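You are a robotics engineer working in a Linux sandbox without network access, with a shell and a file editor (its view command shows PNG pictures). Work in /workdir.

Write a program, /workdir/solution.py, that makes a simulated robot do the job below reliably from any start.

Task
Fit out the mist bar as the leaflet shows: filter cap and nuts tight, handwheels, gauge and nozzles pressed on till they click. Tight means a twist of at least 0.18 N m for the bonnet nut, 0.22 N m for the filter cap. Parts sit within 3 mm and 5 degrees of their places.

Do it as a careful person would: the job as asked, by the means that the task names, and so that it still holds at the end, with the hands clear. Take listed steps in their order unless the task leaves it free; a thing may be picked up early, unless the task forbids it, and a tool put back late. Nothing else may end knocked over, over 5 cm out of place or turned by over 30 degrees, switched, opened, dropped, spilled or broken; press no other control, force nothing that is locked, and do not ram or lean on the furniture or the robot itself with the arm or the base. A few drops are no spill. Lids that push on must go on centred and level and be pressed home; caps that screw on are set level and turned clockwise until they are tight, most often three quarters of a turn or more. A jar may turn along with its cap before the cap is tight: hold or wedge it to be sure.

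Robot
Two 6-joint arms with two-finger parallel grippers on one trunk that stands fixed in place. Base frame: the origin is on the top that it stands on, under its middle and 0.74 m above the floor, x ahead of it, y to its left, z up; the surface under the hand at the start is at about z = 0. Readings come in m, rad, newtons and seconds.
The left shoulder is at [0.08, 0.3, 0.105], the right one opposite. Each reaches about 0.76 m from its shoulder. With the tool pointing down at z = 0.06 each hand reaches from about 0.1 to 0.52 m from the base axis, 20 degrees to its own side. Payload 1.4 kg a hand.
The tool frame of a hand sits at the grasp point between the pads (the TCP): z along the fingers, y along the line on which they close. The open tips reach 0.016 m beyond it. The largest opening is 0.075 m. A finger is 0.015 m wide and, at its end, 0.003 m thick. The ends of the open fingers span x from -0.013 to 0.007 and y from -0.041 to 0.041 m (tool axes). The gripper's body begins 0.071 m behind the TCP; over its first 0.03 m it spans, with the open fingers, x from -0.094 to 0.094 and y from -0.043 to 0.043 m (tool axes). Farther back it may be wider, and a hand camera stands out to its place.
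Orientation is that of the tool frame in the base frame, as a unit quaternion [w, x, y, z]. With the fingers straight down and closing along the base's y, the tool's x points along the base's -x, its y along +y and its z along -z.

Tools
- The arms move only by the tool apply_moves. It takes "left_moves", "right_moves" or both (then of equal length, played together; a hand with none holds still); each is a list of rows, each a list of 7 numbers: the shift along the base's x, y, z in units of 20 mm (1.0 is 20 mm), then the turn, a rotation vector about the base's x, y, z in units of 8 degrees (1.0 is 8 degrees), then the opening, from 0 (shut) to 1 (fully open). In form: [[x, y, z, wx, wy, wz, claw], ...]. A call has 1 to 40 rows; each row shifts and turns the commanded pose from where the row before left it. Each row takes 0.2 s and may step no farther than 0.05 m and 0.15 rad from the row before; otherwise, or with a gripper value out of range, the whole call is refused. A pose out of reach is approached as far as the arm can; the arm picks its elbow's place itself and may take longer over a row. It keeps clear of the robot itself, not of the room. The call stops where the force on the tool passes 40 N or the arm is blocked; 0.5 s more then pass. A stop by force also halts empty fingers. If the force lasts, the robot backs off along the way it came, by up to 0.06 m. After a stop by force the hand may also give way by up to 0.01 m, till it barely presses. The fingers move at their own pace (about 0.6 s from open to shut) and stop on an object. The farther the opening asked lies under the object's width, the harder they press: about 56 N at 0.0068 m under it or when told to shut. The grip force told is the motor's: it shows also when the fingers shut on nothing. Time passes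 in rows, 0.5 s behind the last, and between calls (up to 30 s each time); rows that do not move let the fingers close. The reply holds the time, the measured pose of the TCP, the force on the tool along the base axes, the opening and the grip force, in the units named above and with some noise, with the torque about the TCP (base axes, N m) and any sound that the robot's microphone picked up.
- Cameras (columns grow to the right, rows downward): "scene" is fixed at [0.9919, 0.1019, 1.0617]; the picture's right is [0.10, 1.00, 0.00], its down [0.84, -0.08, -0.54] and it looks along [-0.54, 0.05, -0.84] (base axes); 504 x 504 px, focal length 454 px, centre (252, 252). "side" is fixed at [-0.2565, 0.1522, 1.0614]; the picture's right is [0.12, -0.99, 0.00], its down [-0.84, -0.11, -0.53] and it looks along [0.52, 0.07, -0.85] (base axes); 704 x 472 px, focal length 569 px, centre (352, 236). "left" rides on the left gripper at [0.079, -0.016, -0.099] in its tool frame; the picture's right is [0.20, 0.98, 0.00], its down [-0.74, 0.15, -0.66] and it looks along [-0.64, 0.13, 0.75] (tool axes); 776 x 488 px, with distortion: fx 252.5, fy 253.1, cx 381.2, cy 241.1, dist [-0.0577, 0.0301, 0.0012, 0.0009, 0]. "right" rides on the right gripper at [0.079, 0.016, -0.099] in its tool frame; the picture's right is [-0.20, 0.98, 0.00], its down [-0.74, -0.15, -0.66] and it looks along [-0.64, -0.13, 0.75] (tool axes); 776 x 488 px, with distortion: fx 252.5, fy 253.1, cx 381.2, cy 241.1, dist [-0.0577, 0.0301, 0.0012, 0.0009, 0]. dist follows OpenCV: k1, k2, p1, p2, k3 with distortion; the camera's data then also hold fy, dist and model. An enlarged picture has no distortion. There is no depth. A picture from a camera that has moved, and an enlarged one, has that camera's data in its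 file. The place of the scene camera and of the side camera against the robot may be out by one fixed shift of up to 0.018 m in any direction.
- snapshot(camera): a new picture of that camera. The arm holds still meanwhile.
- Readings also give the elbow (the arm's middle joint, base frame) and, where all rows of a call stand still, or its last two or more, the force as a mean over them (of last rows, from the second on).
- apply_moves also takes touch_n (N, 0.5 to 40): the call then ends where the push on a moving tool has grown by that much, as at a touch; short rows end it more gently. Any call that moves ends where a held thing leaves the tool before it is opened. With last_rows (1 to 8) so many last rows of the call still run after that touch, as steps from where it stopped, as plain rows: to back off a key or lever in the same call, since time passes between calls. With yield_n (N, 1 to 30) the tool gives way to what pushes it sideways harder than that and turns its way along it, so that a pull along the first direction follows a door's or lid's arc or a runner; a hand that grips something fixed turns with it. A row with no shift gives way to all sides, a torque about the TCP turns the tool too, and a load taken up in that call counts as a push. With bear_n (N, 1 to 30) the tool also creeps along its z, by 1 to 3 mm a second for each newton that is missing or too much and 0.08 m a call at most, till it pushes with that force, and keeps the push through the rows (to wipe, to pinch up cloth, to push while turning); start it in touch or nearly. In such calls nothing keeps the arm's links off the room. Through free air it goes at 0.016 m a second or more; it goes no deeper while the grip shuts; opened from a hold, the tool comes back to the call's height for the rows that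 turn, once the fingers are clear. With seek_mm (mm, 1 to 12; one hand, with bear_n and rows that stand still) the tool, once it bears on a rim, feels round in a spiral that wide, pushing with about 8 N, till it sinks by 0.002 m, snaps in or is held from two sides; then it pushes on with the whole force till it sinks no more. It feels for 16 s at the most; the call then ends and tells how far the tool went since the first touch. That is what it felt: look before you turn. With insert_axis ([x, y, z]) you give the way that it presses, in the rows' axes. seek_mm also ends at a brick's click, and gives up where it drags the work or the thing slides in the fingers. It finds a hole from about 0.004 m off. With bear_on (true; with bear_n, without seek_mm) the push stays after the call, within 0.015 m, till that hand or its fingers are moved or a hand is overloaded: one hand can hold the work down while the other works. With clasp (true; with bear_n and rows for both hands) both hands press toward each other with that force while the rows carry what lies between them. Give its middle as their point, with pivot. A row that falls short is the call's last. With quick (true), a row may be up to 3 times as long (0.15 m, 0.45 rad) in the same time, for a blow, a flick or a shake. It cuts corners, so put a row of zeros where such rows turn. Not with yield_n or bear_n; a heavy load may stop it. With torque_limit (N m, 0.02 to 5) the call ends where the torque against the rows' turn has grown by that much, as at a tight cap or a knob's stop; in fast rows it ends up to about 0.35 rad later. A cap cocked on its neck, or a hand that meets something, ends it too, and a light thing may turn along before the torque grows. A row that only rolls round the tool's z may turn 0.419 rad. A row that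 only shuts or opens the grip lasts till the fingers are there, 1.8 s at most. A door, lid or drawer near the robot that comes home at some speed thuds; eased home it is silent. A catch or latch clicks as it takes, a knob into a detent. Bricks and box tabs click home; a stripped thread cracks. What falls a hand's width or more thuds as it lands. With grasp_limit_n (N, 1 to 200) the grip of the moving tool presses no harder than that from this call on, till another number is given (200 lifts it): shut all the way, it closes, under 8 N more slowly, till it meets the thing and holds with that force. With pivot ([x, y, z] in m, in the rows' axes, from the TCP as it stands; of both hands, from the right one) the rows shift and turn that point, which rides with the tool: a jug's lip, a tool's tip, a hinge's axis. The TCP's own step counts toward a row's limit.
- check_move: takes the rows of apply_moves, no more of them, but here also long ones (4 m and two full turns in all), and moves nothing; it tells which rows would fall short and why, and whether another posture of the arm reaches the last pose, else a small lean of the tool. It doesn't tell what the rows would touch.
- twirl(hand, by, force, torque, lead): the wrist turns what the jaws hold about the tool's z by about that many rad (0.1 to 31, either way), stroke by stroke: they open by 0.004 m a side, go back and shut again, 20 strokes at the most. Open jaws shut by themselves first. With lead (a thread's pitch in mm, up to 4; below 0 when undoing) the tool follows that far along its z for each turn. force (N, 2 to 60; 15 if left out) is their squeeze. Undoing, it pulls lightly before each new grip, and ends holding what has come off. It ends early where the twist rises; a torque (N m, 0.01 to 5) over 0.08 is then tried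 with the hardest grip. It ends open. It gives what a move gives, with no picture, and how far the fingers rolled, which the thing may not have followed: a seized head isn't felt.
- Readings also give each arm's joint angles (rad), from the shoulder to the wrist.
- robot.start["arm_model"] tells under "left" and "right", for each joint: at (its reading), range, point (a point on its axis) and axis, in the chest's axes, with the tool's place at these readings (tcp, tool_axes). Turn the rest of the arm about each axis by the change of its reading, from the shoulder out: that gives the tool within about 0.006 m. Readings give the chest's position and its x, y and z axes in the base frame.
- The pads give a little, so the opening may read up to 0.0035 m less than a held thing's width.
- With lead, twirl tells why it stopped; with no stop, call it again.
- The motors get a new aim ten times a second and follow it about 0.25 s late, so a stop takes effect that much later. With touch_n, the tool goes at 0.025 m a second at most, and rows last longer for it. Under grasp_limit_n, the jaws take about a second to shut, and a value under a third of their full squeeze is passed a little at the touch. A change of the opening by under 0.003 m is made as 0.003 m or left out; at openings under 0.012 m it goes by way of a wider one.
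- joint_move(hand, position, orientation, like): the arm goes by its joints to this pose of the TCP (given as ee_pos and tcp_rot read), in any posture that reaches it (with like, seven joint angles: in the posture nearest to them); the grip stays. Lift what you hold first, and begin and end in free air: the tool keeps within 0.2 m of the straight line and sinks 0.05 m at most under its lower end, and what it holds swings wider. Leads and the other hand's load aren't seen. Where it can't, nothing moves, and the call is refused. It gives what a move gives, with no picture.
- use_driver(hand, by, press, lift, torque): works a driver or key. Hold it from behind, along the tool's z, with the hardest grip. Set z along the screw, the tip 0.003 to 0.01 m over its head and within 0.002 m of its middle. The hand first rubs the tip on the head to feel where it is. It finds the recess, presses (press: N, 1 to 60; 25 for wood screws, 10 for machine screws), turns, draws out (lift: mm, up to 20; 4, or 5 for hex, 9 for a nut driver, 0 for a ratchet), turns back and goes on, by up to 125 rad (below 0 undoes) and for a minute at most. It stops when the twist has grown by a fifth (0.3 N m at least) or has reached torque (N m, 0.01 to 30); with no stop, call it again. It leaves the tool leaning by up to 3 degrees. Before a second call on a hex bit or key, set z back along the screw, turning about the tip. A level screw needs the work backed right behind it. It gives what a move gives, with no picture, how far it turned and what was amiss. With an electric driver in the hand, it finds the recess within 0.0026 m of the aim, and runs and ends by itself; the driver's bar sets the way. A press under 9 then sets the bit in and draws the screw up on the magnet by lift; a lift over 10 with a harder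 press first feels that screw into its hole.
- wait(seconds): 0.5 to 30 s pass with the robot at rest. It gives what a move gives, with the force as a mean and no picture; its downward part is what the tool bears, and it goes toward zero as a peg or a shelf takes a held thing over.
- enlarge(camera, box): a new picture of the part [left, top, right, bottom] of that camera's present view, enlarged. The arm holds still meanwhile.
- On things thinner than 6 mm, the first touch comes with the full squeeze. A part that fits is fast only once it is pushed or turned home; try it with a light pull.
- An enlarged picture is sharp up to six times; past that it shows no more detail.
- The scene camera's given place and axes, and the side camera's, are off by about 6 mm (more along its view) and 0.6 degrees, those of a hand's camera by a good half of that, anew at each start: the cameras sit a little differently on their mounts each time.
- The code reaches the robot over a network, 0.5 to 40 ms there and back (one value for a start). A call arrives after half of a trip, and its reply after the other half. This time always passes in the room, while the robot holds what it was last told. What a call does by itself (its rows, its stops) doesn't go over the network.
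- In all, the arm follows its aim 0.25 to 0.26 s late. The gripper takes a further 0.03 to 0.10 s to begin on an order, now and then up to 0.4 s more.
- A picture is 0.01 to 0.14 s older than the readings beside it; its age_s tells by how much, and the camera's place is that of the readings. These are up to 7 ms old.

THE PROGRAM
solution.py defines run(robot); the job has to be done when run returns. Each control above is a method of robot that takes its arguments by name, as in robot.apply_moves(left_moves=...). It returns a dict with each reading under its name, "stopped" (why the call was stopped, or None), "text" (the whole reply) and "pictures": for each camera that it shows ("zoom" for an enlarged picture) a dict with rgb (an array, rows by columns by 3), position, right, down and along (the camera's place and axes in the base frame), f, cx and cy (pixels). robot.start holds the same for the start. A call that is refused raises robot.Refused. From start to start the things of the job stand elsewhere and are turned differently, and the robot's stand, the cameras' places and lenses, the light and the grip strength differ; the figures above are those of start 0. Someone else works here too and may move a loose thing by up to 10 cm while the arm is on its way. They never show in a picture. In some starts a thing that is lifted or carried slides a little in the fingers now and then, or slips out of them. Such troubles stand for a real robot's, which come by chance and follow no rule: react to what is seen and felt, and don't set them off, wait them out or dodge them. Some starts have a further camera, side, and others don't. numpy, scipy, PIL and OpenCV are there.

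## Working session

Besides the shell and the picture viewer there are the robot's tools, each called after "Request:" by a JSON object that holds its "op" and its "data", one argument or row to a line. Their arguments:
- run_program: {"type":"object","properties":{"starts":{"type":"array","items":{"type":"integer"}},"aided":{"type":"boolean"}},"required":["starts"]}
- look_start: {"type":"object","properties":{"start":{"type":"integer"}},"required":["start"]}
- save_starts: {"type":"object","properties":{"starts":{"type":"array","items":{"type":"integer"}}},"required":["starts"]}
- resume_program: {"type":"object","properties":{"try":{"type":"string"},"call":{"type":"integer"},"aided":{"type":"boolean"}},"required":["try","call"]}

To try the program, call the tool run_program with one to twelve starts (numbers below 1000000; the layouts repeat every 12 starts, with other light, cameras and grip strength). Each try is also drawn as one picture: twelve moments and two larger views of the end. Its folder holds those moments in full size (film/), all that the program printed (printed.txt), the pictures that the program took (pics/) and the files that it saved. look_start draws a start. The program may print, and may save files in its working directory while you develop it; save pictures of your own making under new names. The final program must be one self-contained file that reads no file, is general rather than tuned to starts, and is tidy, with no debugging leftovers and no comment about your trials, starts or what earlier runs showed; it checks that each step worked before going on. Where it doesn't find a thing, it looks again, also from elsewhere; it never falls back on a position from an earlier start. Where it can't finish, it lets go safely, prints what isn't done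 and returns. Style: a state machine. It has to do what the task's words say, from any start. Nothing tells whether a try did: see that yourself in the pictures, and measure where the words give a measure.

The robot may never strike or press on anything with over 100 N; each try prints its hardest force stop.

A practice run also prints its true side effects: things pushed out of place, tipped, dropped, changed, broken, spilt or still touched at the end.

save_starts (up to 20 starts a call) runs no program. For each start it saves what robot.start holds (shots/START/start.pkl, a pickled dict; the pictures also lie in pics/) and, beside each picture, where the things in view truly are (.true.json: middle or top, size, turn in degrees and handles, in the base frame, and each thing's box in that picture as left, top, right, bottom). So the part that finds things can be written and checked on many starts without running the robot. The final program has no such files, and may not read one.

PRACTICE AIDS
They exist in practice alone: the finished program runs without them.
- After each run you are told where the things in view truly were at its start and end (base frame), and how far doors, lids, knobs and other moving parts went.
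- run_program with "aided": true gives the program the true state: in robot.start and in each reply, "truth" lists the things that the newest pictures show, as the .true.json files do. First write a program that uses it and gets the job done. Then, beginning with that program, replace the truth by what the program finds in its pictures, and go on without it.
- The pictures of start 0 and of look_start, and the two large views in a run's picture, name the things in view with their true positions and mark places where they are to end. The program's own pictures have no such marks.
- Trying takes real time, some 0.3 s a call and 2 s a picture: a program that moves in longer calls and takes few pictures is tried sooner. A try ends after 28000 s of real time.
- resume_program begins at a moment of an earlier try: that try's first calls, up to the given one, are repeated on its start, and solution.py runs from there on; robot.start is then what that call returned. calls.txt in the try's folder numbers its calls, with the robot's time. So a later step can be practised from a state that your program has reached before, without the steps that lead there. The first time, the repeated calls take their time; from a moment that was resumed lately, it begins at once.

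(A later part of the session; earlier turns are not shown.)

```bash
cd /workdir; for s in 100 107 106; do echo == $s; grep -a -n -E "MOVE|MISSED|LOST|BAULK|SET ASIDE|LEAVE|LOOSEN|NOT THERE|GIVE UP|REFUSED|CRASH|NO WAY|cut short|no move|INSPECT" runs/063_start$s/log.txt | cut -c1-220 | head -70; done
```

```text
== 100
45:54 t143 MOVE filter screen [420.3 176.6 30.9] left tilt 22.5 h [0. 0. 62.] skew 0 cost 2.14 seat [-135.  0. 40.2]
58:59 t169 NOT THERE
60:64 t173 no move for filter screen []
63:66 t178 MOVE filter screen [415.9 243.7 31. ] left tilt 22.5 h [0. 0. 62.] skew 0 cost 5.14 seat [-135.  0. 40.2]
99:103 t241 INSPECT filter screen felt True seen True [-0.8 -0.4 0.2] [-0.1 -0.2] TRUE [-4. -5.] z[ 40. 102.] yaw -69.0 tilt 0
103:103 t241 MOVE sealing ring [495.3 82.8 31. ] right tilt 39 h [0. -25.4 3. ] skew 0 cost 2.95 seat [-135.  0. 66.2]
135:150 t304 INSPECT sealing ring seen True [1.8 -0.1 -0.4] [0.7 -0.2] TRUE [-3. -5.] z[66. 72.] yaw -83.0 tilt 0
139:150 t304 MOVE filter cap [345.8 148.9 19.2] right tilt 22.5 h [0. 0. 16.5] skew 0 cost 0.386 seat [-135. 0. 72.]
259:249 t517 INSPECT filter cap felt True seen True [0.1 0.5 0.4] [0.2 0.1] 
263:249 t517 MOVE cartridge [201.1 -337.3 29. ] right tilt 0 h [0. 0. 44.] skew 0 cost 6.53e-09 seat [0. 0. 40.5]
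308:292 t589 INSPECT cartridge felt True seen True [0. 0.1 -0.3] [0.4 0. ] TRUE [-4. -3.] z[40. 99.] yaw -23.0 tilt 1
312:292 t589 MOVE cartridge [303.6 -405.9 29. ] right tilt 0 h [0. 0. 44.] skew 0 cost 0.0217 seat [210. 0. 40.5]
355:332 t660 INSPECT cartridge felt True seen True [0.1 0.2 -1.2] [0.2 -0.5] TRUE [-4.  0.] z[41. 99.] yaw 0.0 tilt 0
359:332 t660 MOVE cartridge [499.5 -403.9 29. ] right tilt 7.5 h [0. 0. 44.] skew 0 cost 0.0428 seat [70. 0. 40.5]
399:368 t713 INSPECT cartridge felt True seen True [-0. 0.4 -0.5] [0.1 -0.5] TRUE [-4. -2.] z[41. 99.] yaw -98.0 tilt 0
403:368 t713 MOVE cartridge [532.4 -669.2 29. ] right tilt 37.5 h [0. 0. 44.] skew 0 cost 2.28 seat [140. 0. 40.5]
448:409 t770 INSPECT cartridge felt True seen True [-0.2 -0.3 0.4] [-0. -0.] TRUE [-5. -1.] z[41. 99.] yaw 180.0 tilt 0
452:409 t770 MOVE bonnet nut [494.8 -307.5 8. ] right tilt 0 h [0. 0. 10.7] skew 0 cost 0.633 seat [0. 0. 57.]
581:507 t993 INSPECT bonnet nut felt True seen True [0.2 0.1 0.4] [-1.1 -1. ] TRUE [-4. -3.] z[57. 73.] yaw 124.0 tilt 0
585:507 t993 MOVE bonnet nut [262.4 -542.9 8. ] right tilt 0 h [0. 0. 10.7] skew 0 cost 0.634 seat [210. 0. 57.]
720:607 t1227 INSPECT bonnet nut felt True seen True [0.2 -0.1 1. ] [-1.3 1.1] TRUE [-5.  0.] z[57. 73.] yaw -120.0 tilt 0
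724:607 t1227 MOVE bonnet nut [145.8 -139.3 8. ] right tilt 0 h [0. 0. 10.7] skew 0 cost 0.635 seat [70. 0. 57.]
852:708 t1456 INSPECT bonnet nut felt True seen True [0.2 -0.1 -0. ] [-0.9 -0.4] TRUE [-5. -2.] z[57. 73.] yaw 68.0 tilt 0
856:708 t1456 MOVE bonnet nut [120.3 -432.5 8. ] right tilt 0 h [0. 0. 10.7] skew 0 cost 0.638 seat [140. 0. 57.]
995:811 t1686 INSPECT bonnet nut felt True seen True [0.5 0.3 0.9] [3.4 -2.3] TRUE [-5. -1.] z[57. 73.] yaw -45.0 tilt 0
999:811 t1686 MOVE handwheel [140. 31.6 7.5] right tilt 0 h [0. 0. 9.1] skew 0 cost 1.05 seat [0. 0. 88.8]
1037:852 t1750 INSPECT handwheel felt True seen True [-0.1 0.5 -1.2] [-0.4 -0.1] TRUE [-5. -3.] z[ 89. 104.] yaw 78.0 tilt 0
1041:852 t1750 MOVE handwheel [398.2 60.8 7.5] right tilt 0 h [0. 0. 9.1] skew 0 cost 1.06 seat [210. 0. 88.8]
1081:892 t1812 INSPECT handwheel felt True seen True [0.3 -0.3 -0.5] [-0.3 0.6] TRUE [-5.  1.] z[ 89. 104.] yaw 42.0 tilt 0
1085:892 t1812 MOVE handwheel [318.1 58.6 7.5] right tilt 0 h [0. 0. 9.1] skew 0 cost 1.07 seat [70. 0. 88.8]
1125:928 t1866 INSPECT handwheel felt True seen True [0.7 0.3 0.4] [0. 0.5] 
1129:928 t1866 MOVE handwheel [252.5 -149.2 7.5] right tilt 0 h [0. 0. 9.1] skew 0 cost 1.09 seat [140. 0. 88.8]
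1166:965 t1922 INSPECT handwheel felt True seen True [-0.4 0.2 -0.2] [-0.3 0.9] TRUE [-5. -1.] z[ 89. 104.] yaw 156.0 tilt 0
1170:965 t1922 MOVE gauge [465.9 268.2 23.4] left tilt 22.5 h [0. 0. 36.1] skew 0 cost 0.458 seat [-67. 0. 40.5]
1185:979 t1945 cut short: stopped in row 8 (left hand): the held thing left the tool; the commanded pose is now the measured one []
1187:979 t1945 LOST 0
1189:988 t1961 no move for gauge []
1192:990 t1967 no move for gauge []
1195:992 t1970 no move for gauge []
1198:994 t1978 no move for gauge []
1201:996 t1985 no move for gauge []
1204:999 t1991 no move for gauge []
1207:1003 t1994 no move for gauge []
1210:1005 t2000 no move for gauge []
1213:1008 t2005 no move for gauge []
1216:1010 t2009 no move for gauge []
1219:1012 t2013 no move for gauge []
1222:1014 t2018 no move for gauge []
1225:1020 t2022 no move for gauge []
1228:1023 t2027 no move for gauge []
1231:1027 t2032 no move for gauge []
1234:1029 t2039 no move for gauge []
1237:1031 t2044 no move for gauge []
1240:1031 t2044 GIVE UP ['gauge']
1242:1031 t2044 MOVE blue nozzle [503.5 -555.7 9.1] right tilt -60 h [0. 0. 65.3] skew 0 cost 5.99 table [251.7 -568.2 0. ]
1290:1060 t2094 NOT THERE
1292:1065 t2100 MOVE blue nozzle [225.3 -602.6 9.1] right tilt 52.5 h [0. 0. 65.3] skew 0 cost 8.3 seat [0. 66. 35.3]
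1333:1106 t2167 INSPECT blue nozzle felt True seen True [0.6 -1.3 0.9] [-0.6 0.6] TRUE [-7. -2.] z[ 35. 116.] yaw -122.0 tilt 2
1337:1106 t2167 MOVE blue nozzle [299.8 -292.9 9.1] right tilt 90 h [0. 0. 65.3] skew 0 cost 17.6 table [114.3 -659.1 7.3]
1359:1132 t2215 MOVE blue nozzle [152.7 -639.2 9.1] right tilt 52.5 h [0. 0. 65.3] skew 0 cost 8.28 seat [210. 66. 35.3]
1420:1183 t2282 INSPECT blue nozzle felt True seen True [0.5 -1.2 0.6] [-0.4 -0. ] 
1424:1183 t2282 MOVE orange nozzle [543.9 -713.7 9.1] right tilt -52.5 h [0. 0. 65.3] skew 0 cost 7.15 table [251.6 -568.3 0. ]
1450:1213 t2333 MOVE orange nozzle [252.3 -567.4 40.2] right tilt 7.5 h [0. 0. 61.6] skew 0 cost 0.0883 seat [70. 66. 35.3]
1490:1250 t2390 INSPECT orange nozzle felt True seen True [-0.1 -0.6 0.7] [0.4 0.3] TRUE [-6. -2.] z[ 35. 115.] yaw -141.0 tilt 0
1494:1250 t2390 MOVE orange nozzle [543.3 -546.6 9.1] right tilt 105 h [0. 0. 65.3] skew 0 cost 13.1 table [215.2 -667.1 7.3]
1521:1276 t2432 MOVE orange nozzle [167.8 -665.  9.1] right tilt 52.5 h [0. 0. 65.3] skew 0 cost 8.3 seat [140. 66. 35.3]
1573:1338 t2517 INSPECT orange nozzle felt True seen True [0.5 -1.1 0.5] [-0.1 -0.3] TRUE [-6. -0.] z[ 35. 115.] yaw -159.0 tilt 0
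== 107
45:68 t180 MOVE filter screen [234.7 166.6 31. ] left tilt 15 h [0. 0. 62.] skew 0 cost 2.11 seat [-135.  0. 40.2]
59:73 t206 MOVE filter screen [304.6 171.5 31. ] left tilt 15 h [0. 0. 62.] skew 0 cost 2.11 seat [-135.  0. 40.2]
105:108 t265 INSPECT filter screen felt True seen True [-0.1 0.1 -0.3] [0.1 0. ] TRUE [0. 4.] z[ 40. 102.] yaw -113.0 tilt 0
109:108 t265 MOVE sealing ring [183.3 41. 31. ] left tilt 39 h [0. -25.4 3. ] skew 0 cost 2.75 seat [-135.  0. 66.2]
141:148 t319 INSPECT sealing ring seen True [-1.6 -1.2 -0.9] [-0.2 0.1] TRUE [-0.  3.] z[66. 72.] yaw -99.0 tilt 0
145:148 t319 MOVE filter cap [5.6 -146.9 19.2] right tilt 0 h [0. 0. 16.5] skew 0 cost 8.64e-08 seat [-135. 0. 72.]
269:252 t561 INSPECT filter cap felt True seen True [0.1 0.2 0.2] [0.8 0.8] 
273:252 t561 MOVE cartridge [338.9 -318.8 29. ] right tilt 7.5 h [0. 0. 44.] skew 0 cost 0.0428 seat [210. 0. 40.5]
316:297 t626 INSPECT cartridge felt True seen True [0.9 0.6 -0.5] [-0.8 -0.7] TRUE [ 1. 11.] z[41. 99.] yaw -15.0 tilt 0
320:297 t626 MOVE cartridge [513.2 -428. 29. ] right tilt 0 h [0. 0. 44.] skew 0 cost 0.00576 seat [140. 0. 40.5]
360:337 t683 INSPECT cartridge felt True seen True [0.1 0.2 -1. ] [0.4 -0.6] TRUE [1. 9.] z[40. 99.] yaw 159.0 tilt 1
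364:337 t683 MOVE cartridge [672.9 -389. 29. ] right tilt 37.5 h [0. 0. 44.] skew 0 cost 2.5 seat [70. 0. 40.5]
419:391 t752 INSPECT cartridge felt True seen True [-0.2 -0.3 -0.4] [0.4 0.2] TRUE [1. 9.] z[41. 99.] yaw 65.0 tilt 0
423:391 t752 MOVE cartridge [788.5 -452.1 29. ] right tilt 67.9 h [0. 0. 54.3] skew 15 cost 12.9 table [423.9 -615.  0. ]
431:395 t765 MOVE cartridge [795.5 -449.8 29. ] right tilt 5 h [0. 2.9 41.4] skew 0 cost 15.3 table [423.9 -615.  0. ]
468:431 t816 MOVE cartridge [423.7 -614.3 29. ] right tilt 0 h [0. 0. 44.] skew 0 cost 0.000893 seat [0. 0. 40.5]
505:468 t880 INSPECT cartridge felt True seen True [0.2 -0.3 0.4] [0.1 -0. ] TRUE [1. 6.] z[41. 99.] yaw -115.0 tilt 0
509:468 t880 MOVE bonnet nut [299.9 -549.2 8. ] right tilt 7.5 h [0. 0. 10.7] skew 0 cost 0.989 seat [210. 0. 57.]
632:574 t1129 INSPECT bonnet nut felt True seen True [-0.5 -0.2 1.1] [-0.2 0.1] TRUE [ 0. 12.] z[57. 73.] yaw 23.0 tilt 0
636:574 t1129 MOVE bonnet nut [287.6 -358.6 8. ] right tilt 0 h [0. 0. 10.7] skew 0 cost 0.675 seat [140. 0. 57.]
759:670 t1356 INSPECT bonnet nut felt True seen True [0.5 -0.8 -0.2] [-1.6 1.7] TRUE [0. 9.] z[57. 73.] yaw 170.0 tilt 0
763:670 t1356 MOVE bonnet nut [281.1 -465.5 8. ] right tilt 0 h [0. 0. 10.7] skew 0 cost 0.637 seat [70. 0. 57.]
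891:774 t1607 INSPECT bonnet nut felt True seen True [-0.1 0.5 0.3] [0.9 -2. ] TRUE [0. 9.] z[57. 73.] yaw -23.0 tilt 0
895:774 t1607 MOVE bonnet nut [457.9 -169.8 8. ] right tilt 7.5 h [0. 0. 10.7] skew 0 cost 1.01 seat [0. 0. 57.]
1019:880 t1854 INSPECT bonnet nut felt True seen True [0. -0. -0.8] [-0.8 -0.8] TRUE [1. 7.] z[57. 73.] yaw 50.0 tilt 0
1023:880 t1854 MOVE handwheel [201. -213.1 7.5] right tilt 0 h [0. 0. 9.1] skew 0 cost 1.35 seat [210. 0. 88.8]
1059:913 t1908 INSPECT handwheel felt True seen True [0.4 0.1 0.5] [-0.1 0.6] TRUE [ 0. 12.] z[ 89. 104.] yaw -180.0 tilt 0
1063:913 t1908 MOVE handwheel [-73.4 -66.4 7.5] right tilt 0 h [0. 0. 9.1] skew 0 cost 1.05 seat [140. 0. 88.8]
1096:948 t1974 INSPECT handwheel felt True seen True [0.1 -0.1 -0.5] [-0.6 0.7] TRUE [ 1. 10.] z[ 89. 104.] yaw 123.0 tilt 0
1100:948 t1974 MOVE handwheel [173.6 -301.7 7.5] right tilt 0 h [0. 0. 9.1] skew 0 cost 1.07 seat [70. 0. 88.8]
1138:988 t2033 INSPECT handwheel felt True seen True [0.5 0.3 0. ] [-0. 1.] TRUE [1. 9.] z[ 89. 104.] yaw -14.0 tilt 0
1142:988 t2033 MOVE handwheel [141.3 203. 7.5] left tilt 30 h [0. 0. 12.7] skew 0 cost 2.69 seat [0. 0. 88.8]
1206:1059 t2144 INSPECT handwheel felt False seen False [0. 0. 0.] [0. 0.] 
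1209:1061 t2149 LOST 0
1211:1069 t2158 no move for handwheel [array([329.938 , -74.0035,   7.5   ])]
1214:1072 t2180 MOVE handwheel [312.7 -68.8 18.8] left tilt -128 h [0. 0. 2.] skew 0 cost 19.5 table [265.7 173.7 19. ]
1227:1076 t2190 NOT THERE
1229:1080 t2194 no move for handwheel [array([312.6072, -68.3767,  18.8   ])]
1232:1083 t2201 MOVE handwheel [312.7 -68.7 18.8] left tilt -128 h [0. 0. 2.] skew 0 cost 21.9 table [231.8 173.8 19. ]
1245:1088 t2210 NOT THERE
1247:1092 t2216 no move for handwheel [array([312.6799, -68.7244,  18.8   ])]
1250:1095 t2222 no move for handwheel [array([312.6799, -68.7244,  18.8   ])]
1253:1097 t2230 MOVE handwheel [312.7 -68.7 18.8] left tilt -128 h [0. 0. 2.] skew 0 cost 21.1 table [245.7 191.8 19. ]
1266:1102 t2240 NOT THERE
1268:1106 t2245 no move for handwheel []
1271:1109 t2250 no move for handwheel [array([319.5678, -61.7558,   7.5   ])]
1274:1114 t2282 no move for handwheel [array([319.5678, -61.7558,   7.5   ])]
1277:1119 t2308 no move for handwheel [array([319.5678, -61.7558,   7.5   ])]
1280:1125 t2332 no move for handwheel [array([319.5678, -61.7558,   7.5   ])]
1283:1129 t2355 no move for handwheel [array([319.5678, -61.7558,   7.5   ])]
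1286:1132 t2379 no move for handwheel [array([319.5678, -61.7558,   7.5   ])]
1289:1137 t2403 MOVE handwheel [313.9 -70.6 19. ] right tilt -90 h [0. 0. 9.1] skew 0 cost 15.3 table [280.3 -476.3 19. ]
1303:1142 t2422 MOVE handwheel [313.2 -69.1 19. ] right tilt -90 h [0. 0. 9.1] skew 0 cost 14.9 table [324.4 -465. 19. ]
1341:1170 t2464 MOVE handwheel [311.6 -475.9 19. ] right tilt 52.5 h [0. 0. 5.6] skew 0 cost 9.18 seat [0. 0. 88.8]
1365:1177 t2480 MOVE handwheel [316. -469.5 19. ] right tilt 0 h [0. 0. 2.] skew 0 cost 0.0472 seat [0. 0. 88.8]
1402:1201 t2516 BAULK
1412:1205 t2525 BAULK
1422:1210 t2540 BAULK
1501:1277 t2622 BAULK
1511:1281 t2630 BAULK
1515:1282 t2632 SET ASIDE
1517:1282 t2632 LEAVE
1519:1286 t2638 LOOSEN
1530:1287 t2638 MOVE handwheel [305.6 -172.2 109.3] left tilt 30 h [0. 0. 5.6] skew 0 cost 1.16 seat [0. 0. 88.8]
1564:1304 t2665 BAULK
1662:1392 t2776 BAULK
1672:1396 t2782 BAULK
1691:1412 t2800 BAULK
1701:1417 t2806 BAULK
1705:1417 t2806 SET ASIDE
== 106
45:56 t144 MOVE filter screen [223.6 -73.4 31. ] left tilt 15 h [0. 0. 62.] skew 0 cost 2 seat [-135.  0. 40.2]
59:62 t176 MOVE filter screen [179. -113.1 31. ] right tilt 15 h [0. 0. 62.] skew 0 cost 2 seat [-135.  0. 40.2]
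104:111 t252 INSPECT filter screen felt True seen True [-0.2 -0.2 -0.4] [0.2 0.1] TRUE [-1.  3.] z[ 40. 102.] yaw 24.0 tilt 0
108:111 t252 MOVE sealing ring [284.7 161.3 31. ] right tilt 39 h [0. -25.4 3. ] skew 0 cost 2.75 seat [-135.  0. 66.2]
115:125 t272 cut short: stopped in row 2 (right hand): the force on the tool passed its limit at 79 N (the readings are from after the stop); the commanded pose is now the measured one []
151:167 t321 INSPECT sealing ring seen True [1.6 -1.2 1.5] [1. 0.9] TRUE [1. 3.] z[66. 72.] yaw -62.0 tilt 0
155:167 t321 MOVE filter cap [8.5 154.3 19.2] right tilt 7.5 h [0. 0. 16.5] skew 0 cost 0.118 seat [-135. 0. 72.]
157:170 t325 NO WAY
159:170 t325 MOVE filter cap [8.5 154.3 19.2] left tilt 15 h [0. 0. 16.5] skew 0 cost 0.171 seat [-135. 0. 72.]
277:277 t556 INSPECT filter cap felt True seen True [0.1 0.2 -0.8] [0.4 0.3] 
281:277 t556 MOVE cartridge [523.8 -430.8 29. ] right tilt 22.5 h [0. 0. 44.] skew 0 cost 0.386 seat [210. 0. 40.5]
324:320 t620 INSPECT cartridge felt True seen True [0.5 0.2 -2. ] [0.5 -0. ] TRUE [1. 3.] z[40. 99.] yaw 77.0 tilt 1
328:320 t620 MOVE cartridge [649.7 -187.1 29. ] right tilt 37.5 h [0. 0. 44.] skew 0 cost 2.52 seat [140. 0. 40.5]
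366:364 t676 INSPECT cartridge felt True seen True [0.7 0.3 -1. ] [0.1 -0.1] TRUE [0. 2.] z[41. 99.] yaw 154.0 tilt 0
370:364 t676 MOVE cartridge [697.1 -413.7 29. ] right tilt 45 h [0. 0. 44.] skew 0 cost 3.95 seat [70. 0. 40.5]
424:414 t735 INSPECT cartridge felt True seen True [-0.2 -0.5 -0.1] [-0.1 -0.4] TRUE [0. 2.] z[40. 99.] yaw 56.0 tilt 1
428:414 t735 MOVE cartridge [750.5 -187.1 28.8] right tilt 60 h [0. 0. 44.] skew 0 cost 6.95 seat [0. 0. 40.5]
478:464 t799 INSPECT cartridge felt True seen True [0.3 -0.1 -0.6] [0.4 -0. ] TRUE [0. 3.] z[41. 99.] yaw -126.0 tilt 0
482:464 t799 MOVE bonnet nut [435.8 -469.  8. ] right tilt 22.5 h [0. 0. 15.] skew 0 cost 2.11 seat [210. 0. 57.]
605:578 t1037 INSPECT bonnet nut felt True seen True [-0.4 -0.6 1.1] [-0.2 1. ] TRUE [-1.  3.] z[57. 73.] yaw 80.0 tilt 0
609:578 t1037 MOVE bonnet nut [279.6 -288.8 8. ] right tilt 15 h [0. 0. 10.7] skew 0 cost 1.51 seat [140. 0. 57.]
729:681 t1259 INSPECT bonnet nut felt True seen True [-0.4 -0.6 0.8] [0.8 1.6] TRUE [0. 3.] z[57. 73.] yaw -62.0 tilt 0
733:681 t1259 MOVE bonnet nut [453.1 -316.9 7.9] right tilt 7.5 h [0. 0. 10.7] skew 0 cost 1.34 seat [70. 0. 57.]
858:789 t1505 INSPECT bonnet nut felt True seen True [0.5 -0.6 1.5] [-0.6 2.3] TRUE [-1.  3.] z[57. 73.] yaw -36.0 tilt 0
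862:789 t1505 MOVE bonnet nut [374.9 -195.1 8. ] right tilt 15 h [0. 0. 15.] skew 0 cost 1.84 seat [0. 0. 57.]
984:886 t1717 INSPECT bonnet nut felt True seen True [-1. -0.6 0.8] [-0.3 0.3] TRUE [0. 3.] z[57. 73.] yaw 141.0 tilt 0
988:886 t1717 MOVE handwheel [217.8 -198.1 7.5] right tilt 22.5 h [0. 0. 12.7] skew 0 cost 1.76 seat [210. 0. 88.8]
1025:921 t1769 INSPECT handwheel felt True seen True [-0.2 -0.5 0. ] [-0.4 0. ] TRUE [0. 2.] z[ 89. 104.] yaw -146.0 tilt 0
1029:921 t1769 MOVE handwheel [177.7 49.5 7.5] right tilt 15 h [0. 0. 12.7] skew 0 cost 1.52 seat [140. 0. 88.8]
1062:954 t1821 INSPECT handwheel felt True seen True [0.1 -0.2 1.1] [0.2 0.3] 
1066:954 t1821 MOVE handwheel [146.8 -27.2 7.5] right tilt 15 h [0. 0. 12.7] skew 0 cost 1.52 seat [70. 0. 88.8]
1102:992 t1879 INSPECT handwheel felt True seen True [0. -0.1 -0.3] [0.4 0.6] TRUE [0. 2.] z[ 89. 104.] yaw -127.0 tilt 0
1106:992 t1879 MOVE handwheel [392.5 -351.4 7.5] right tilt 0 h [0. 0. 9.1] skew 0 cost 1.23 seat [0. 0. 88.8]
1140:1026 t1931 INSPECT handwheel felt True seen True [0.4 -0.2 -0.4] [-0.1 0.2] TRUE [0. 3.] z[ 89. 104.] yaw -127.0 tilt 0
1144:1026 t1931 MOVE gauge [400.1 44.2 23.4] right tilt 0 h [0. 0. 31.5] skew 0 cost 0.00541 seat [-67. 0. 40.5]
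1183:1059 t1980 INSPECT gauge felt True seen True [-0.2 0.5 2.3] [0.1 0.5] 
1187:1059 t1980 MOVE blue nozzle [491. -374.3 9.1] right tilt 52.5 h [0. 0. 61.6] skew 0 cost 8.64 seat [210. 66. 35.3]
1223:1101 t2048 INSPECT blue nozzle felt True seen True [-0.6 0.1 0.2] [-0. -0.4] 
1227:1101 t2048 MOVE orange nozzle [572.5 -483.4 9.1] right tilt 112 h [0. 0. 65.3] skew 0 cost 13 table [268.8 -198.3 7.3]
1253:1130 t2095 MOVE orange nozzle [243.3 -164.9 9.1] right tilt 52.5 h [0. 0. 65.3] skew 0 cost 8.59 seat [140. 66. 35.3]
1288:1171 t2158 INSPECT orange nozzle felt True seen True [-0.2 -0.7 0.8] [-0.2 0.1] TRUE [0. 3.] z[ 36. 116.] yaw -117.0 tilt 0
1292:1171 t2158 MOVE orange nozzle [574.9 -322.2 8.9] right tilt 105 h [0. 0. 38.] skew 0 cost 14.4 table [359. -402.1 7.3]
1314:1198 t2197 MOVE orange nozzle [368.6 -362.7 9.1] right tilt 52.5 h [0. 0. 61.6] skew 0 cost 8.63 seat [70. 66. 35.3]
1331:1220 t2223 MISSED
1334:1223 t2226 MOVE orange nozzle [368.6 -362.1 9.1] right tilt -60 h [0. 0. 65.3] skew 0 cost 4.28 table [348.5 -380.3 0. ]
1366:1248 t2272 NOT THERE
1368:1252 t2278 MOVE orange nozzle [387.2 -361.  9.1] right tilt 67.5 h [0. 0. 61.6] skew 0 cost 12.1 table [401.5 -397.8 0. ]
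1390:1283 t2329 MOVE orange nozzle [401.6 -400.5 40.2] right tilt 15 h [0. 0. 61.6] skew 0 cost 0.237 seat [70. 66. 35.3]
1430:1320 t2386 INSPECT orange nozzle felt True seen True [-0.4 -0.6 0.6] [0.6 0.7] TRUE [0. 2.] z[ 35. 115.] yaw -119.0 tilt 1
1434:1320 t2386 MOVE blue nozzle [571.8 -105.9 9.1] right tilt -67.5 h [0. 0. 69.1] skew 0 cost 8.05 table [490. -450.8 0. ]
1467:1349 t2431 MOVE blue nozzle [487.8 -446.1 40.2] right tilt 15 h [0. 0. 65.3] skew 0 cost 0.217 seat [0. 66. 35.3]
1503:1389 t2491 INSPECT blue nozzle felt True seen True [-0.7 -0.5 1.1] [0.9 0.2] TRUE [0. 3.] z[ 35. 115.] yaw -100.0 tilt 1
```

```bash
cd /workdir; sed -n 1,340p src/l_job.py
```

```text
# ---------------------------------------------------------------- the job

SQUEEZE = {SCREEN: 25, RING: 25}
FIRMEST = {"lay": 12, "screw": 4, "press": 32}
PITCH, STROKE, FREE_TURN, TIGHT = 2 * MM, 30 * DEG, 990 * DEG, 0.38


class Job:
    """The state machine. Each state does one thing, checks it, and returns the state to go on with."""

    def __init__(self, robot):
        self.robot, self.scene = robot, Scene(robot)
        self.survey, self.chance = Survey(self.scene), np.random.default_rng(2)
        self.todo, self.undone, self.tries = [list(step) for step in STEPS], [], collections.Counter()
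        self.move, self.seat, self.tool, self.unchecked = None, None, None, []
        self.slip, self.placed, self.felt = np.eye(4), False, False
        self.level, self.turned, self.ahead, self.sweep, self.twists = 0.0, 0.0, 0.0, 0.0, []

    def run(self):
        state = self.look_round
        while state:
            try:
                state = state()
            except self.robot.Refused:
                state = self.choose if self.may("refusal", 4) else self.finish if state != self.finish else None

    def may(self, what, most, within=None):
        """Counts a try at something for the present seat, or within one move, and tells whether it is still allowed."""
        self.tries[within or self.seat, what] += 1
        return self.tries[within or self.seat, what] <= most

    # ------------------------------------------------------------ what to do next

    def look_round(self):
        if not (self.survey.find_bar() and self.survey.calibrate()):
            return self.look_round if self.may("survey", 1) else self.finish
        for count in range(12):
            if count >= 4 and self.survey.complete():
                break
            self.survey.look_further()
        note('known', count, [(k.name, len(self.scene.all_of(k))) for k in FIXTURES + PARTS if len(self.scene.all_of(k)) != k.count])  #D
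        self.scene.floor, self.unchecked = 0, [thing for thing in self.scene.loose if thing.kind in PARTS]
        return self.choose

    def choose(self):
        scene = self.scene
        if any(arm.held for arm in scene.arms):
            return self.set_aside
        if self.unchecked:
            return self.rescue
        self.todo = [step for step in self.todo if step]
        if not self.todo:
            return self.finish
        self.seat = max(self.todo[0], key=lambda seat: min(norm((scene.bar @ seat.pose)[:3, 3] - shoulder(side)) for side in SIDES))
        self.move = (plan_levelling(scene, self.seat) or plan_move(scene, self.seat, self.chance)
                     or plan_clearing(scene, self.seat.kind, self.chance))
        if self.move is None:
            note('no move for', self.seat.kind.name, [t.middle * 1e3 for t in scene.all_of(self.seat.kind)])  #D
            return self.search
        m = self.move  #D
        note('MOVE', m.thing.kind.name, m.thing.middle * 1e3, m.arm.side, 'tilt', m.pick.grasps.tilt[m.grasp] / DEG, 'h', m.pick.grasps.pinch[m.grasp] * 1e3, 'skew', m.pick.skew / DEG, 'cost', m.cost, 'seat' if m.seat else 'table', (m.seat or m.put).pose[:3, 3] * 1e3)  #D
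        return self.approach if self.may("move", 12) else self.give_up

    def rescue(self):
        """Before anything is fitted, moves a part away from where it would later be hemmed in."""
        thing = self.unchecked[-1]
        self.move = plan_rescue(self.scene, thing, self.chance) if thing in self.scene.loose and self.may("rescue", 6, thing) else None
        if self.move:
            m = self.move  #D
            note('MOVE', m.thing.kind.name, m.thing.middle * 1e3, m.arm.side, 'tilt', m.pick.grasps.tilt[m.grasp] / DEG, 'skew', m.pick.skew / DEG, 'cost', m.cost, 'RESCUE', m.put.pose[:3, 3] * 1e3)  #D
            return self.approach
        self.unchecked.pop()
        return self.choose

    def search(self):
        """Looks for a part that is missing, or more closely at those for which there is no grasp."""
        scene, kind = self.scene, self.seat.kind
        if not self.may("search", 16):
            return self.give_up
        count, known = self.tries[self.seat, "search"], scene.all_of(kind)
        if kind is RING and kind in scene.astray and not known and self.may("look at neck", 2):
            scene.loose.append(Thing(RING, shifted(scene.bar @ NECK.pose, 0.016 * UP)))
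            return self.choose
        if count > 3:
            scene.astray.add(kind)
        if count % 6 == 0:
            scene.unseen = np.maximum(scene.unseen, 0.6)
        self.survey.look_further(np.array([known[count // 2 % len(known)].middle]) if known and count % 2 else None)
        return self.choose

    def give_up(self):
        """Leaves out the present seat, and what would have to go on top of it."""
        left = [seat for step in self.todo for seat in step if norm(seat.pose[:2, 3] - self.seat.pose[:2, 3]) < MM]
        note('GIVE UP', [seat.kind.name for seat in left])  #D
        self.undone += left
        self.todo = [[seat for seat in step if seat not in left] for step in self.todo]
        return self.choose

    def finish(self):
        if self.move and self.move.arm.held:
            self.leave()
        for arm in self.scene.arms:
            self.park(arm)
        left = self.undone + [seat for step in self.todo for seat in step]
        print("Not done: " + ", ".join(seat.kind.name for seat in left) if left else "All parts are fitted.")

    def park(self, arm):
        return np.abs(arm.joints - PARKED).max() < 0.15 or Room(self.scene, arm).travel(PARKED)

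    def hover(self, arm, tool, then=None):
        """Takes the tool to a pose by a free way, if it may then go straight on to another."""
        joints, inside = arm.solve(tool)
        onward = [] if then is None else [(arm.line_to(then, tool), SLOW)]
        return inside > 0 and Room(self.scene, arm).travel(joints, onward, rest=3)

    # ------------------------------------------------------------ picking up

    def approach(self):
        move = self.move
        arm, self.tool = move.arm, move.pick.tool(move.grasp)
        self.park(self.scene.other(arm))
        arm.anchor()
        if Room(self.scene, arm).clear(arm.joints[None], hand_balls(arm.side, move.pick.opening))[0][0] > 4 * MM or self.park(arm):
            arm.grip(move.pick.opening)
        if self.hover(arm, arm.raised(self.tool, RISE), self.tool):
            return self.aim_across if move.pick is move.put else self.aim
        note('NO WAY')  #D
        arm.failures.append((self.tool, 8))
        self.tries[self.seat, "move"] -= 0.75
        return self.choose

    def aim(self):
        """Measures the part and its neighbours from above it, and checks that the grasp is still a good one."""
        scene, move = self.scene, self.move
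        arm, thing, planned = move.arm, move.thing, move.pick.tool(move.grasp)
        for count in range(4):
            view = scene.look(arm, thing.middle, 0.075)
            scene.see_bar(view)
            found = scene.find_again(view, thing)
            shot(view, 'pick', [thing])  #D
            if not found:
                arm.failures.append((planned, 2))
                return self.look_back
            if count == 0:
                scene.notice(view, sure=thing)
            wanted = levelled(thing.pose) @ inverse(move.pick.pose) @ planned
            note('seen', (wanted - planned)[:3, 3] * 1e3, 'slip', (view.slip @ wanted - wanted)[:3, 3] * 1e3, 'arm off', step_between(arm.raised(view.slip @ wanted, RISE), arm.pose) * 1e3)  #D
            if norm(step_between(planned, wanted) * [1, 1, 1, 0.2, 0.2, 0.2]) > 0.03 or not move.pick.allows(scene, thing, wanted, move.grasp):
                return self.choose
            self.slip, wanted = view.slip, view.slip @ wanted
            self.tool, off = arm.unswung(wanted, (0, 0, 0.009)), norm((arm.raised(wanted, RISE) - arm.pose)[:2, 3])
            if off < 6 * MM and (self.tool is not wanted or count == 3):
                if Room(scene, arm).permits((arm.line_to(self.tool), SLOW)):
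                    return self.reach_ring if thing.kind is RING else self.reach
                break
            if not (self.hover(arm, arm.raised(wanted, RISE)) if off > 0.01 else arm.go(arm.raised(wanted, RISE), rest=3)):
                break
        arm.failures.append((planned, 8))
        return self.choose

    def look_back(self):
        """Looks round for a part that isn't where it was."""
        scene, arm, thing = self.scene, self.move.arm, self.move.thing
        note('NOT THERE')  #D
        thing.blur, thing.sightings, thing.absences = 0.01, 0, thing.absences + 1
        scene.notice(scene.look(arm))
        if thing in scene.loose and thing.absences > 2:
            scene.loose.remove(thing)
        scene.miss(thing.middle)
        self.survey.look_further(np.array([thing.middle]))
        return self.choose

    def reach(self):
        """Brings the open fingers down round the part, the last bit by feel. A hand that is rolled over a lying part
        comes to stand on its lower finger, and gets further down as the fingers narrow."""
        move = self.move
        arm, lying, width = move.arm, move.thing.lying, move.pick.grasps.width[move.grasp]
        goal = carry(self.tool, TIP) - (4 if move.pick.grasps.endwise else 1.5 * lying) * MM * UP
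        if arm.solve(self.tool)[0][2] < STRETCHED and not lying:
            there = arm.creep(TIP, goal)
        else:
            above, near = arm.raised(self.tool, 0.8 * RISE), arm.raised(self.tool, arm.doubt_in_height(self.tool))
            arm.follow((arm.line_to(above), 0.012), (arm.line_to(near, above), 0.008))
            note('near', (carry(arm.pose, TIP) - goal) * 1e3, 'for', (near - self.tool)[2, 3] * 1e3)  #D
            high = np.inf
            for _ in range(4):
                if high < 0.01 and lying and abs(self.tool[2, 1]) > 0.15:
                    arm.grip(max((arm.opening + width) / 2, width + 6 * MM))
                arm.nudge(TIP, goal, 1.2 * MM)
                arm.dip(TIP, carry(arm.pose, TIP)[2] - goal[2])
                high = carry(arm.pose, TIP)[2] - goal[2]
                note('stage', (carry(arm.pose, TIP) - goal) * 1e3, arm.gap * 1e3, arm.read * 1e3)  #D
                if high < 3.5 * MM:
                    break
            there = high < 8 * MM
        note('down', (carry(arm.pose, TIP) - goal) * 1e3, step_between(self.tool, arm.pose)[3:] / DEG)  #D
        return self.grasp if there else self.missed

    def reach_ring(self):
        """Brings one fingertip down inside the ring and one outside it, till they stand on what it lies on."""
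        scene, move = self.scene, self.move
        arm, ring = move.arm, move.thing
        for aside in np.array([0.6, -0.4, 1.6]) * MM:
            arm.go(arm.raised(self.tool, 0.019 if move.pick.skew else 0.0095), 0.01, rest=3)
            before, view = carry(self.slip, ring.middle), scene.look(arm, ring.middle, 0.045, slip=self.slip)
            scene.find_again(view, ring)
            self.slip, middle = view.slip, carry(view.slip, ring.middle)
            self.tool = shifted(self.tool, middle - before)
            out = unit((carry(self.tool, CORNER) - middle) * [1, 1, 0])
            ground = carry(self.tool, CORNER) + aside * out
            arm.nudge(CORNER, ground + 4.5 * MM * UP, 0.4 * MM)
            arm.dip(CORNER, carry(arm.pose, CORNER)[2] - ground[2] + 3 * MM)
            note('ring tip', (carry(arm.pose, CORNER) - ground) @ np.c_[out, np.cross(UP, out), UP] * 1e3, 'moved', (middle - before) * 1e3)  #D
            if carry(arm.pose, CORNER)[2] < ground[2] + 3.3 * MM:
                return self.grasp
        return self.missed

    def grasp(self):
        """Shuts the fingers, lifts the part and checks that it has come along."""
        scene, move = self.scene, self.move
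        arm, thing, grasps, tool = move.arm, move.thing, move.pick.grasps, move.arm.pose
        arm.grip(0, grasp_limit_n=30 if grasps.endwise else SQUEEZE.get(thing.kind, 55))
        width = grasps.width[move.grasp]
        note('gap', arm.gap * 1e3, 'width', width * 1e3, 'force', arm.reply[arm.side + '_grasp_force'], step_between(tool, arm.pose) * 1e3)  #D
        if not -min(4 * MM, 0.4 * width) < arm.gap + 1.2 * MM - width < min(4 * MM, 0.4 * width) + 0.025 * abs(move.pick.skew):
            return self.missed
        planned, pinch = grasps.in_tool[move.grasp], grasps.pinch[move.grasp] * UP
        seen = planned if move.pick.skew else inverse(tool) @ self.slip @ levelled(thing.pose)
        place = carry(seen, pinch) * [1, 0, 1] + carry(planned, pinch) * [0, 1, 0]
        swing = turn_onto(unit(planned[:3, 2] * [1, 0, 1]), unit(seen[:3, 2] * [1, 0, 1]))
        thing.in_tool = frame(swing @ planned[:3, :3], place) @ frame(None, -pinch)
        thing.planned, thing.width, arm.held = planned, min(arm.gap, width), thing
        scene.loose.remove(thing)
        arm.go(arm.raised(arm.pose, RISE), 0.012, free=False)
        if self.sight() or self.holds():
            return self.bring
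        arm.held = None
        scene.loose.append(thing)
        return self.missed

    def holds(self):
        arm = self.move.arm
        return arm.gap > min(0.6 * arm.held.width, 6 * MM)

    def missed(self):
        move = self.move
        note('MISSED')  #D
        move.arm.failures.append((self.tool, 3))
        move.arm.grip(move.pick.opening)
        move.arm.go(move.arm.raised(move.arm.pose, max((self.tool - move.arm.pose)[2, 3] + RISE, 0)), 0.012, free=False)
        found = self.scene.find_again(self.scene.look(move.arm, move.thing.middle, 0.075, slip=self.slip), move.thing)
        if not found:
            self.scene.astray.add(move.thing.kind)
        return self.choose if found else self.look_back

    def lost(self):
        """Looks for a part that has left the fingers."""
        scene, arm, thing = self.scene, self.move.arm, self.move.thing
        note('LOST', arm.gap * 1e3)  #D
        places = np.array([thing.middle, arm.pose[:3, 3]]) * [1, 1, 0]
        arm.held = None
        arm.follow(free=False, rest=0)
        scene.astray.add(thing.kind)
        for place in np.linspace(*places, 4):
            scene.miss(place, 0.16)
        self.survey.look_further(places[1:])
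        self.survey.look_further()
        return self.choose

    # ------------------------------------------------------------ carrying

    def goal(self):
        """The pose in which the held part is to end, as the arm's own readings have it."""
        move = self.move
        return shifted(self.slip @ self.scene.bar @ move.seat.pose, move.parallax) if move.seat else move.put.pose

    def foot(self):
        """Where the held part's foot is against its goal, and how its axis leans."""
        part = inverse(self.goal()) @ self.move.arm.pose @ self.move.thing.in_tool
        return np.r_[part[:3, 3], part[:2, 2]]

    def tool_for(self, height, like=None):
        """The pose of the tool, near another, that holds the part in line over its goal with its foot so much higher."""
        goal, in_tool = shifted(self.goal(), height * UP), self.move.thing.in_tool
        part = (self.move.arm.pose if like is None else like) @ in_tool
        return frame(turn_onto(part[:3, 2], goal[:3, 2]) @ part[:3, :3], goal[:3, 3]) @ inverse(in_tool)

    def sight(self, seat=None):
        """Measures the held part, and the post of a seat, in one picture. Tells whether the part is there."""
        scene, move = self.scene, self.move
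        points = carry(move.arm.pose @ move.thing.in_tool, move.thing.kind.skin.points)
        if seat:
            points = np.r_[points, [carry(self.goal(), (min(seat.entry - 0.035, 0.03) - seat.home) * UP)]]
        view = scene.look(move.arm, points, 0.014, slip=self.slip)
        seen = self.holds() and scene.see_held(view, max(abs(move.pick.skew) / 2, (15 if move.thing.kind is RING else 2) * DEG))
        if seat and scene.see_seat(view, seat):
            self.slip, self.placed = view.slip, True
        note('sight', self.foot() * 1e3 if seat else '', truth_of(self))  #D
        return seen

    def slid(self):
        """Tells whether the part sits so differently in the fingers that the way to put it has to be chosen anew."""
        thing = self.move.thing
        return norm(carry(thing.in_tool, thing.kind.middle) - carry(thing.planned, thing.kind.middle)) > 4 * MM or (
            angle_between(thing.in_tool[:3, 2], thing.planned[:3, 2]) > 6 * DEG)

    def bring(self):
        """Carries the part to above its goal."""
        scene, move = self.scene, self.move
        arm, seat = move.arm, move.seat
        if self.slid():
            return self.rethink
        self.slip, self.placed, move.parallax = np.eye(4), False, np.zeros(3)
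        lift = (move.put.pose - self.goal())[2, 3] + move.put.rise - 3 * MM
        there = self.hover(arm, self.tool_for(lift, move.put.tool(move.grasp)))
        if not self.holds():
            return self.lost
        if not there:
            return self.baulk
        if not seat:
            return self.put_down
        view = scene.look(arm)
        scene.see_bar(view)
        self.slip = view.slip
        note('bar', 'slip', (self.goal() - scene.bar @ seat.pose)[:3, 3] * 1e3)  #D
        return self.align

    def baulk(self):
        """Counts it against the way in which the hand stands at the goal that the part couldn't be put there."""
        note('BAULK')  #D
        self.move.arm.failures.append((self.move.put.tool(self.move.grasp), 5))
        return self.rethink

    def rethink(self):
        """Chooses anew how the hand is to stand at the goal, for the part as it now sits in the fingers."""
        move = self.move
        arm, seat, thing, room = move.arm, move.seat, move.thing, Room(self.scene, move.arm, slack=0.5)
        bearable = move.put.best[move.grasp] + (24 if thing.kind is RING else 8)
```

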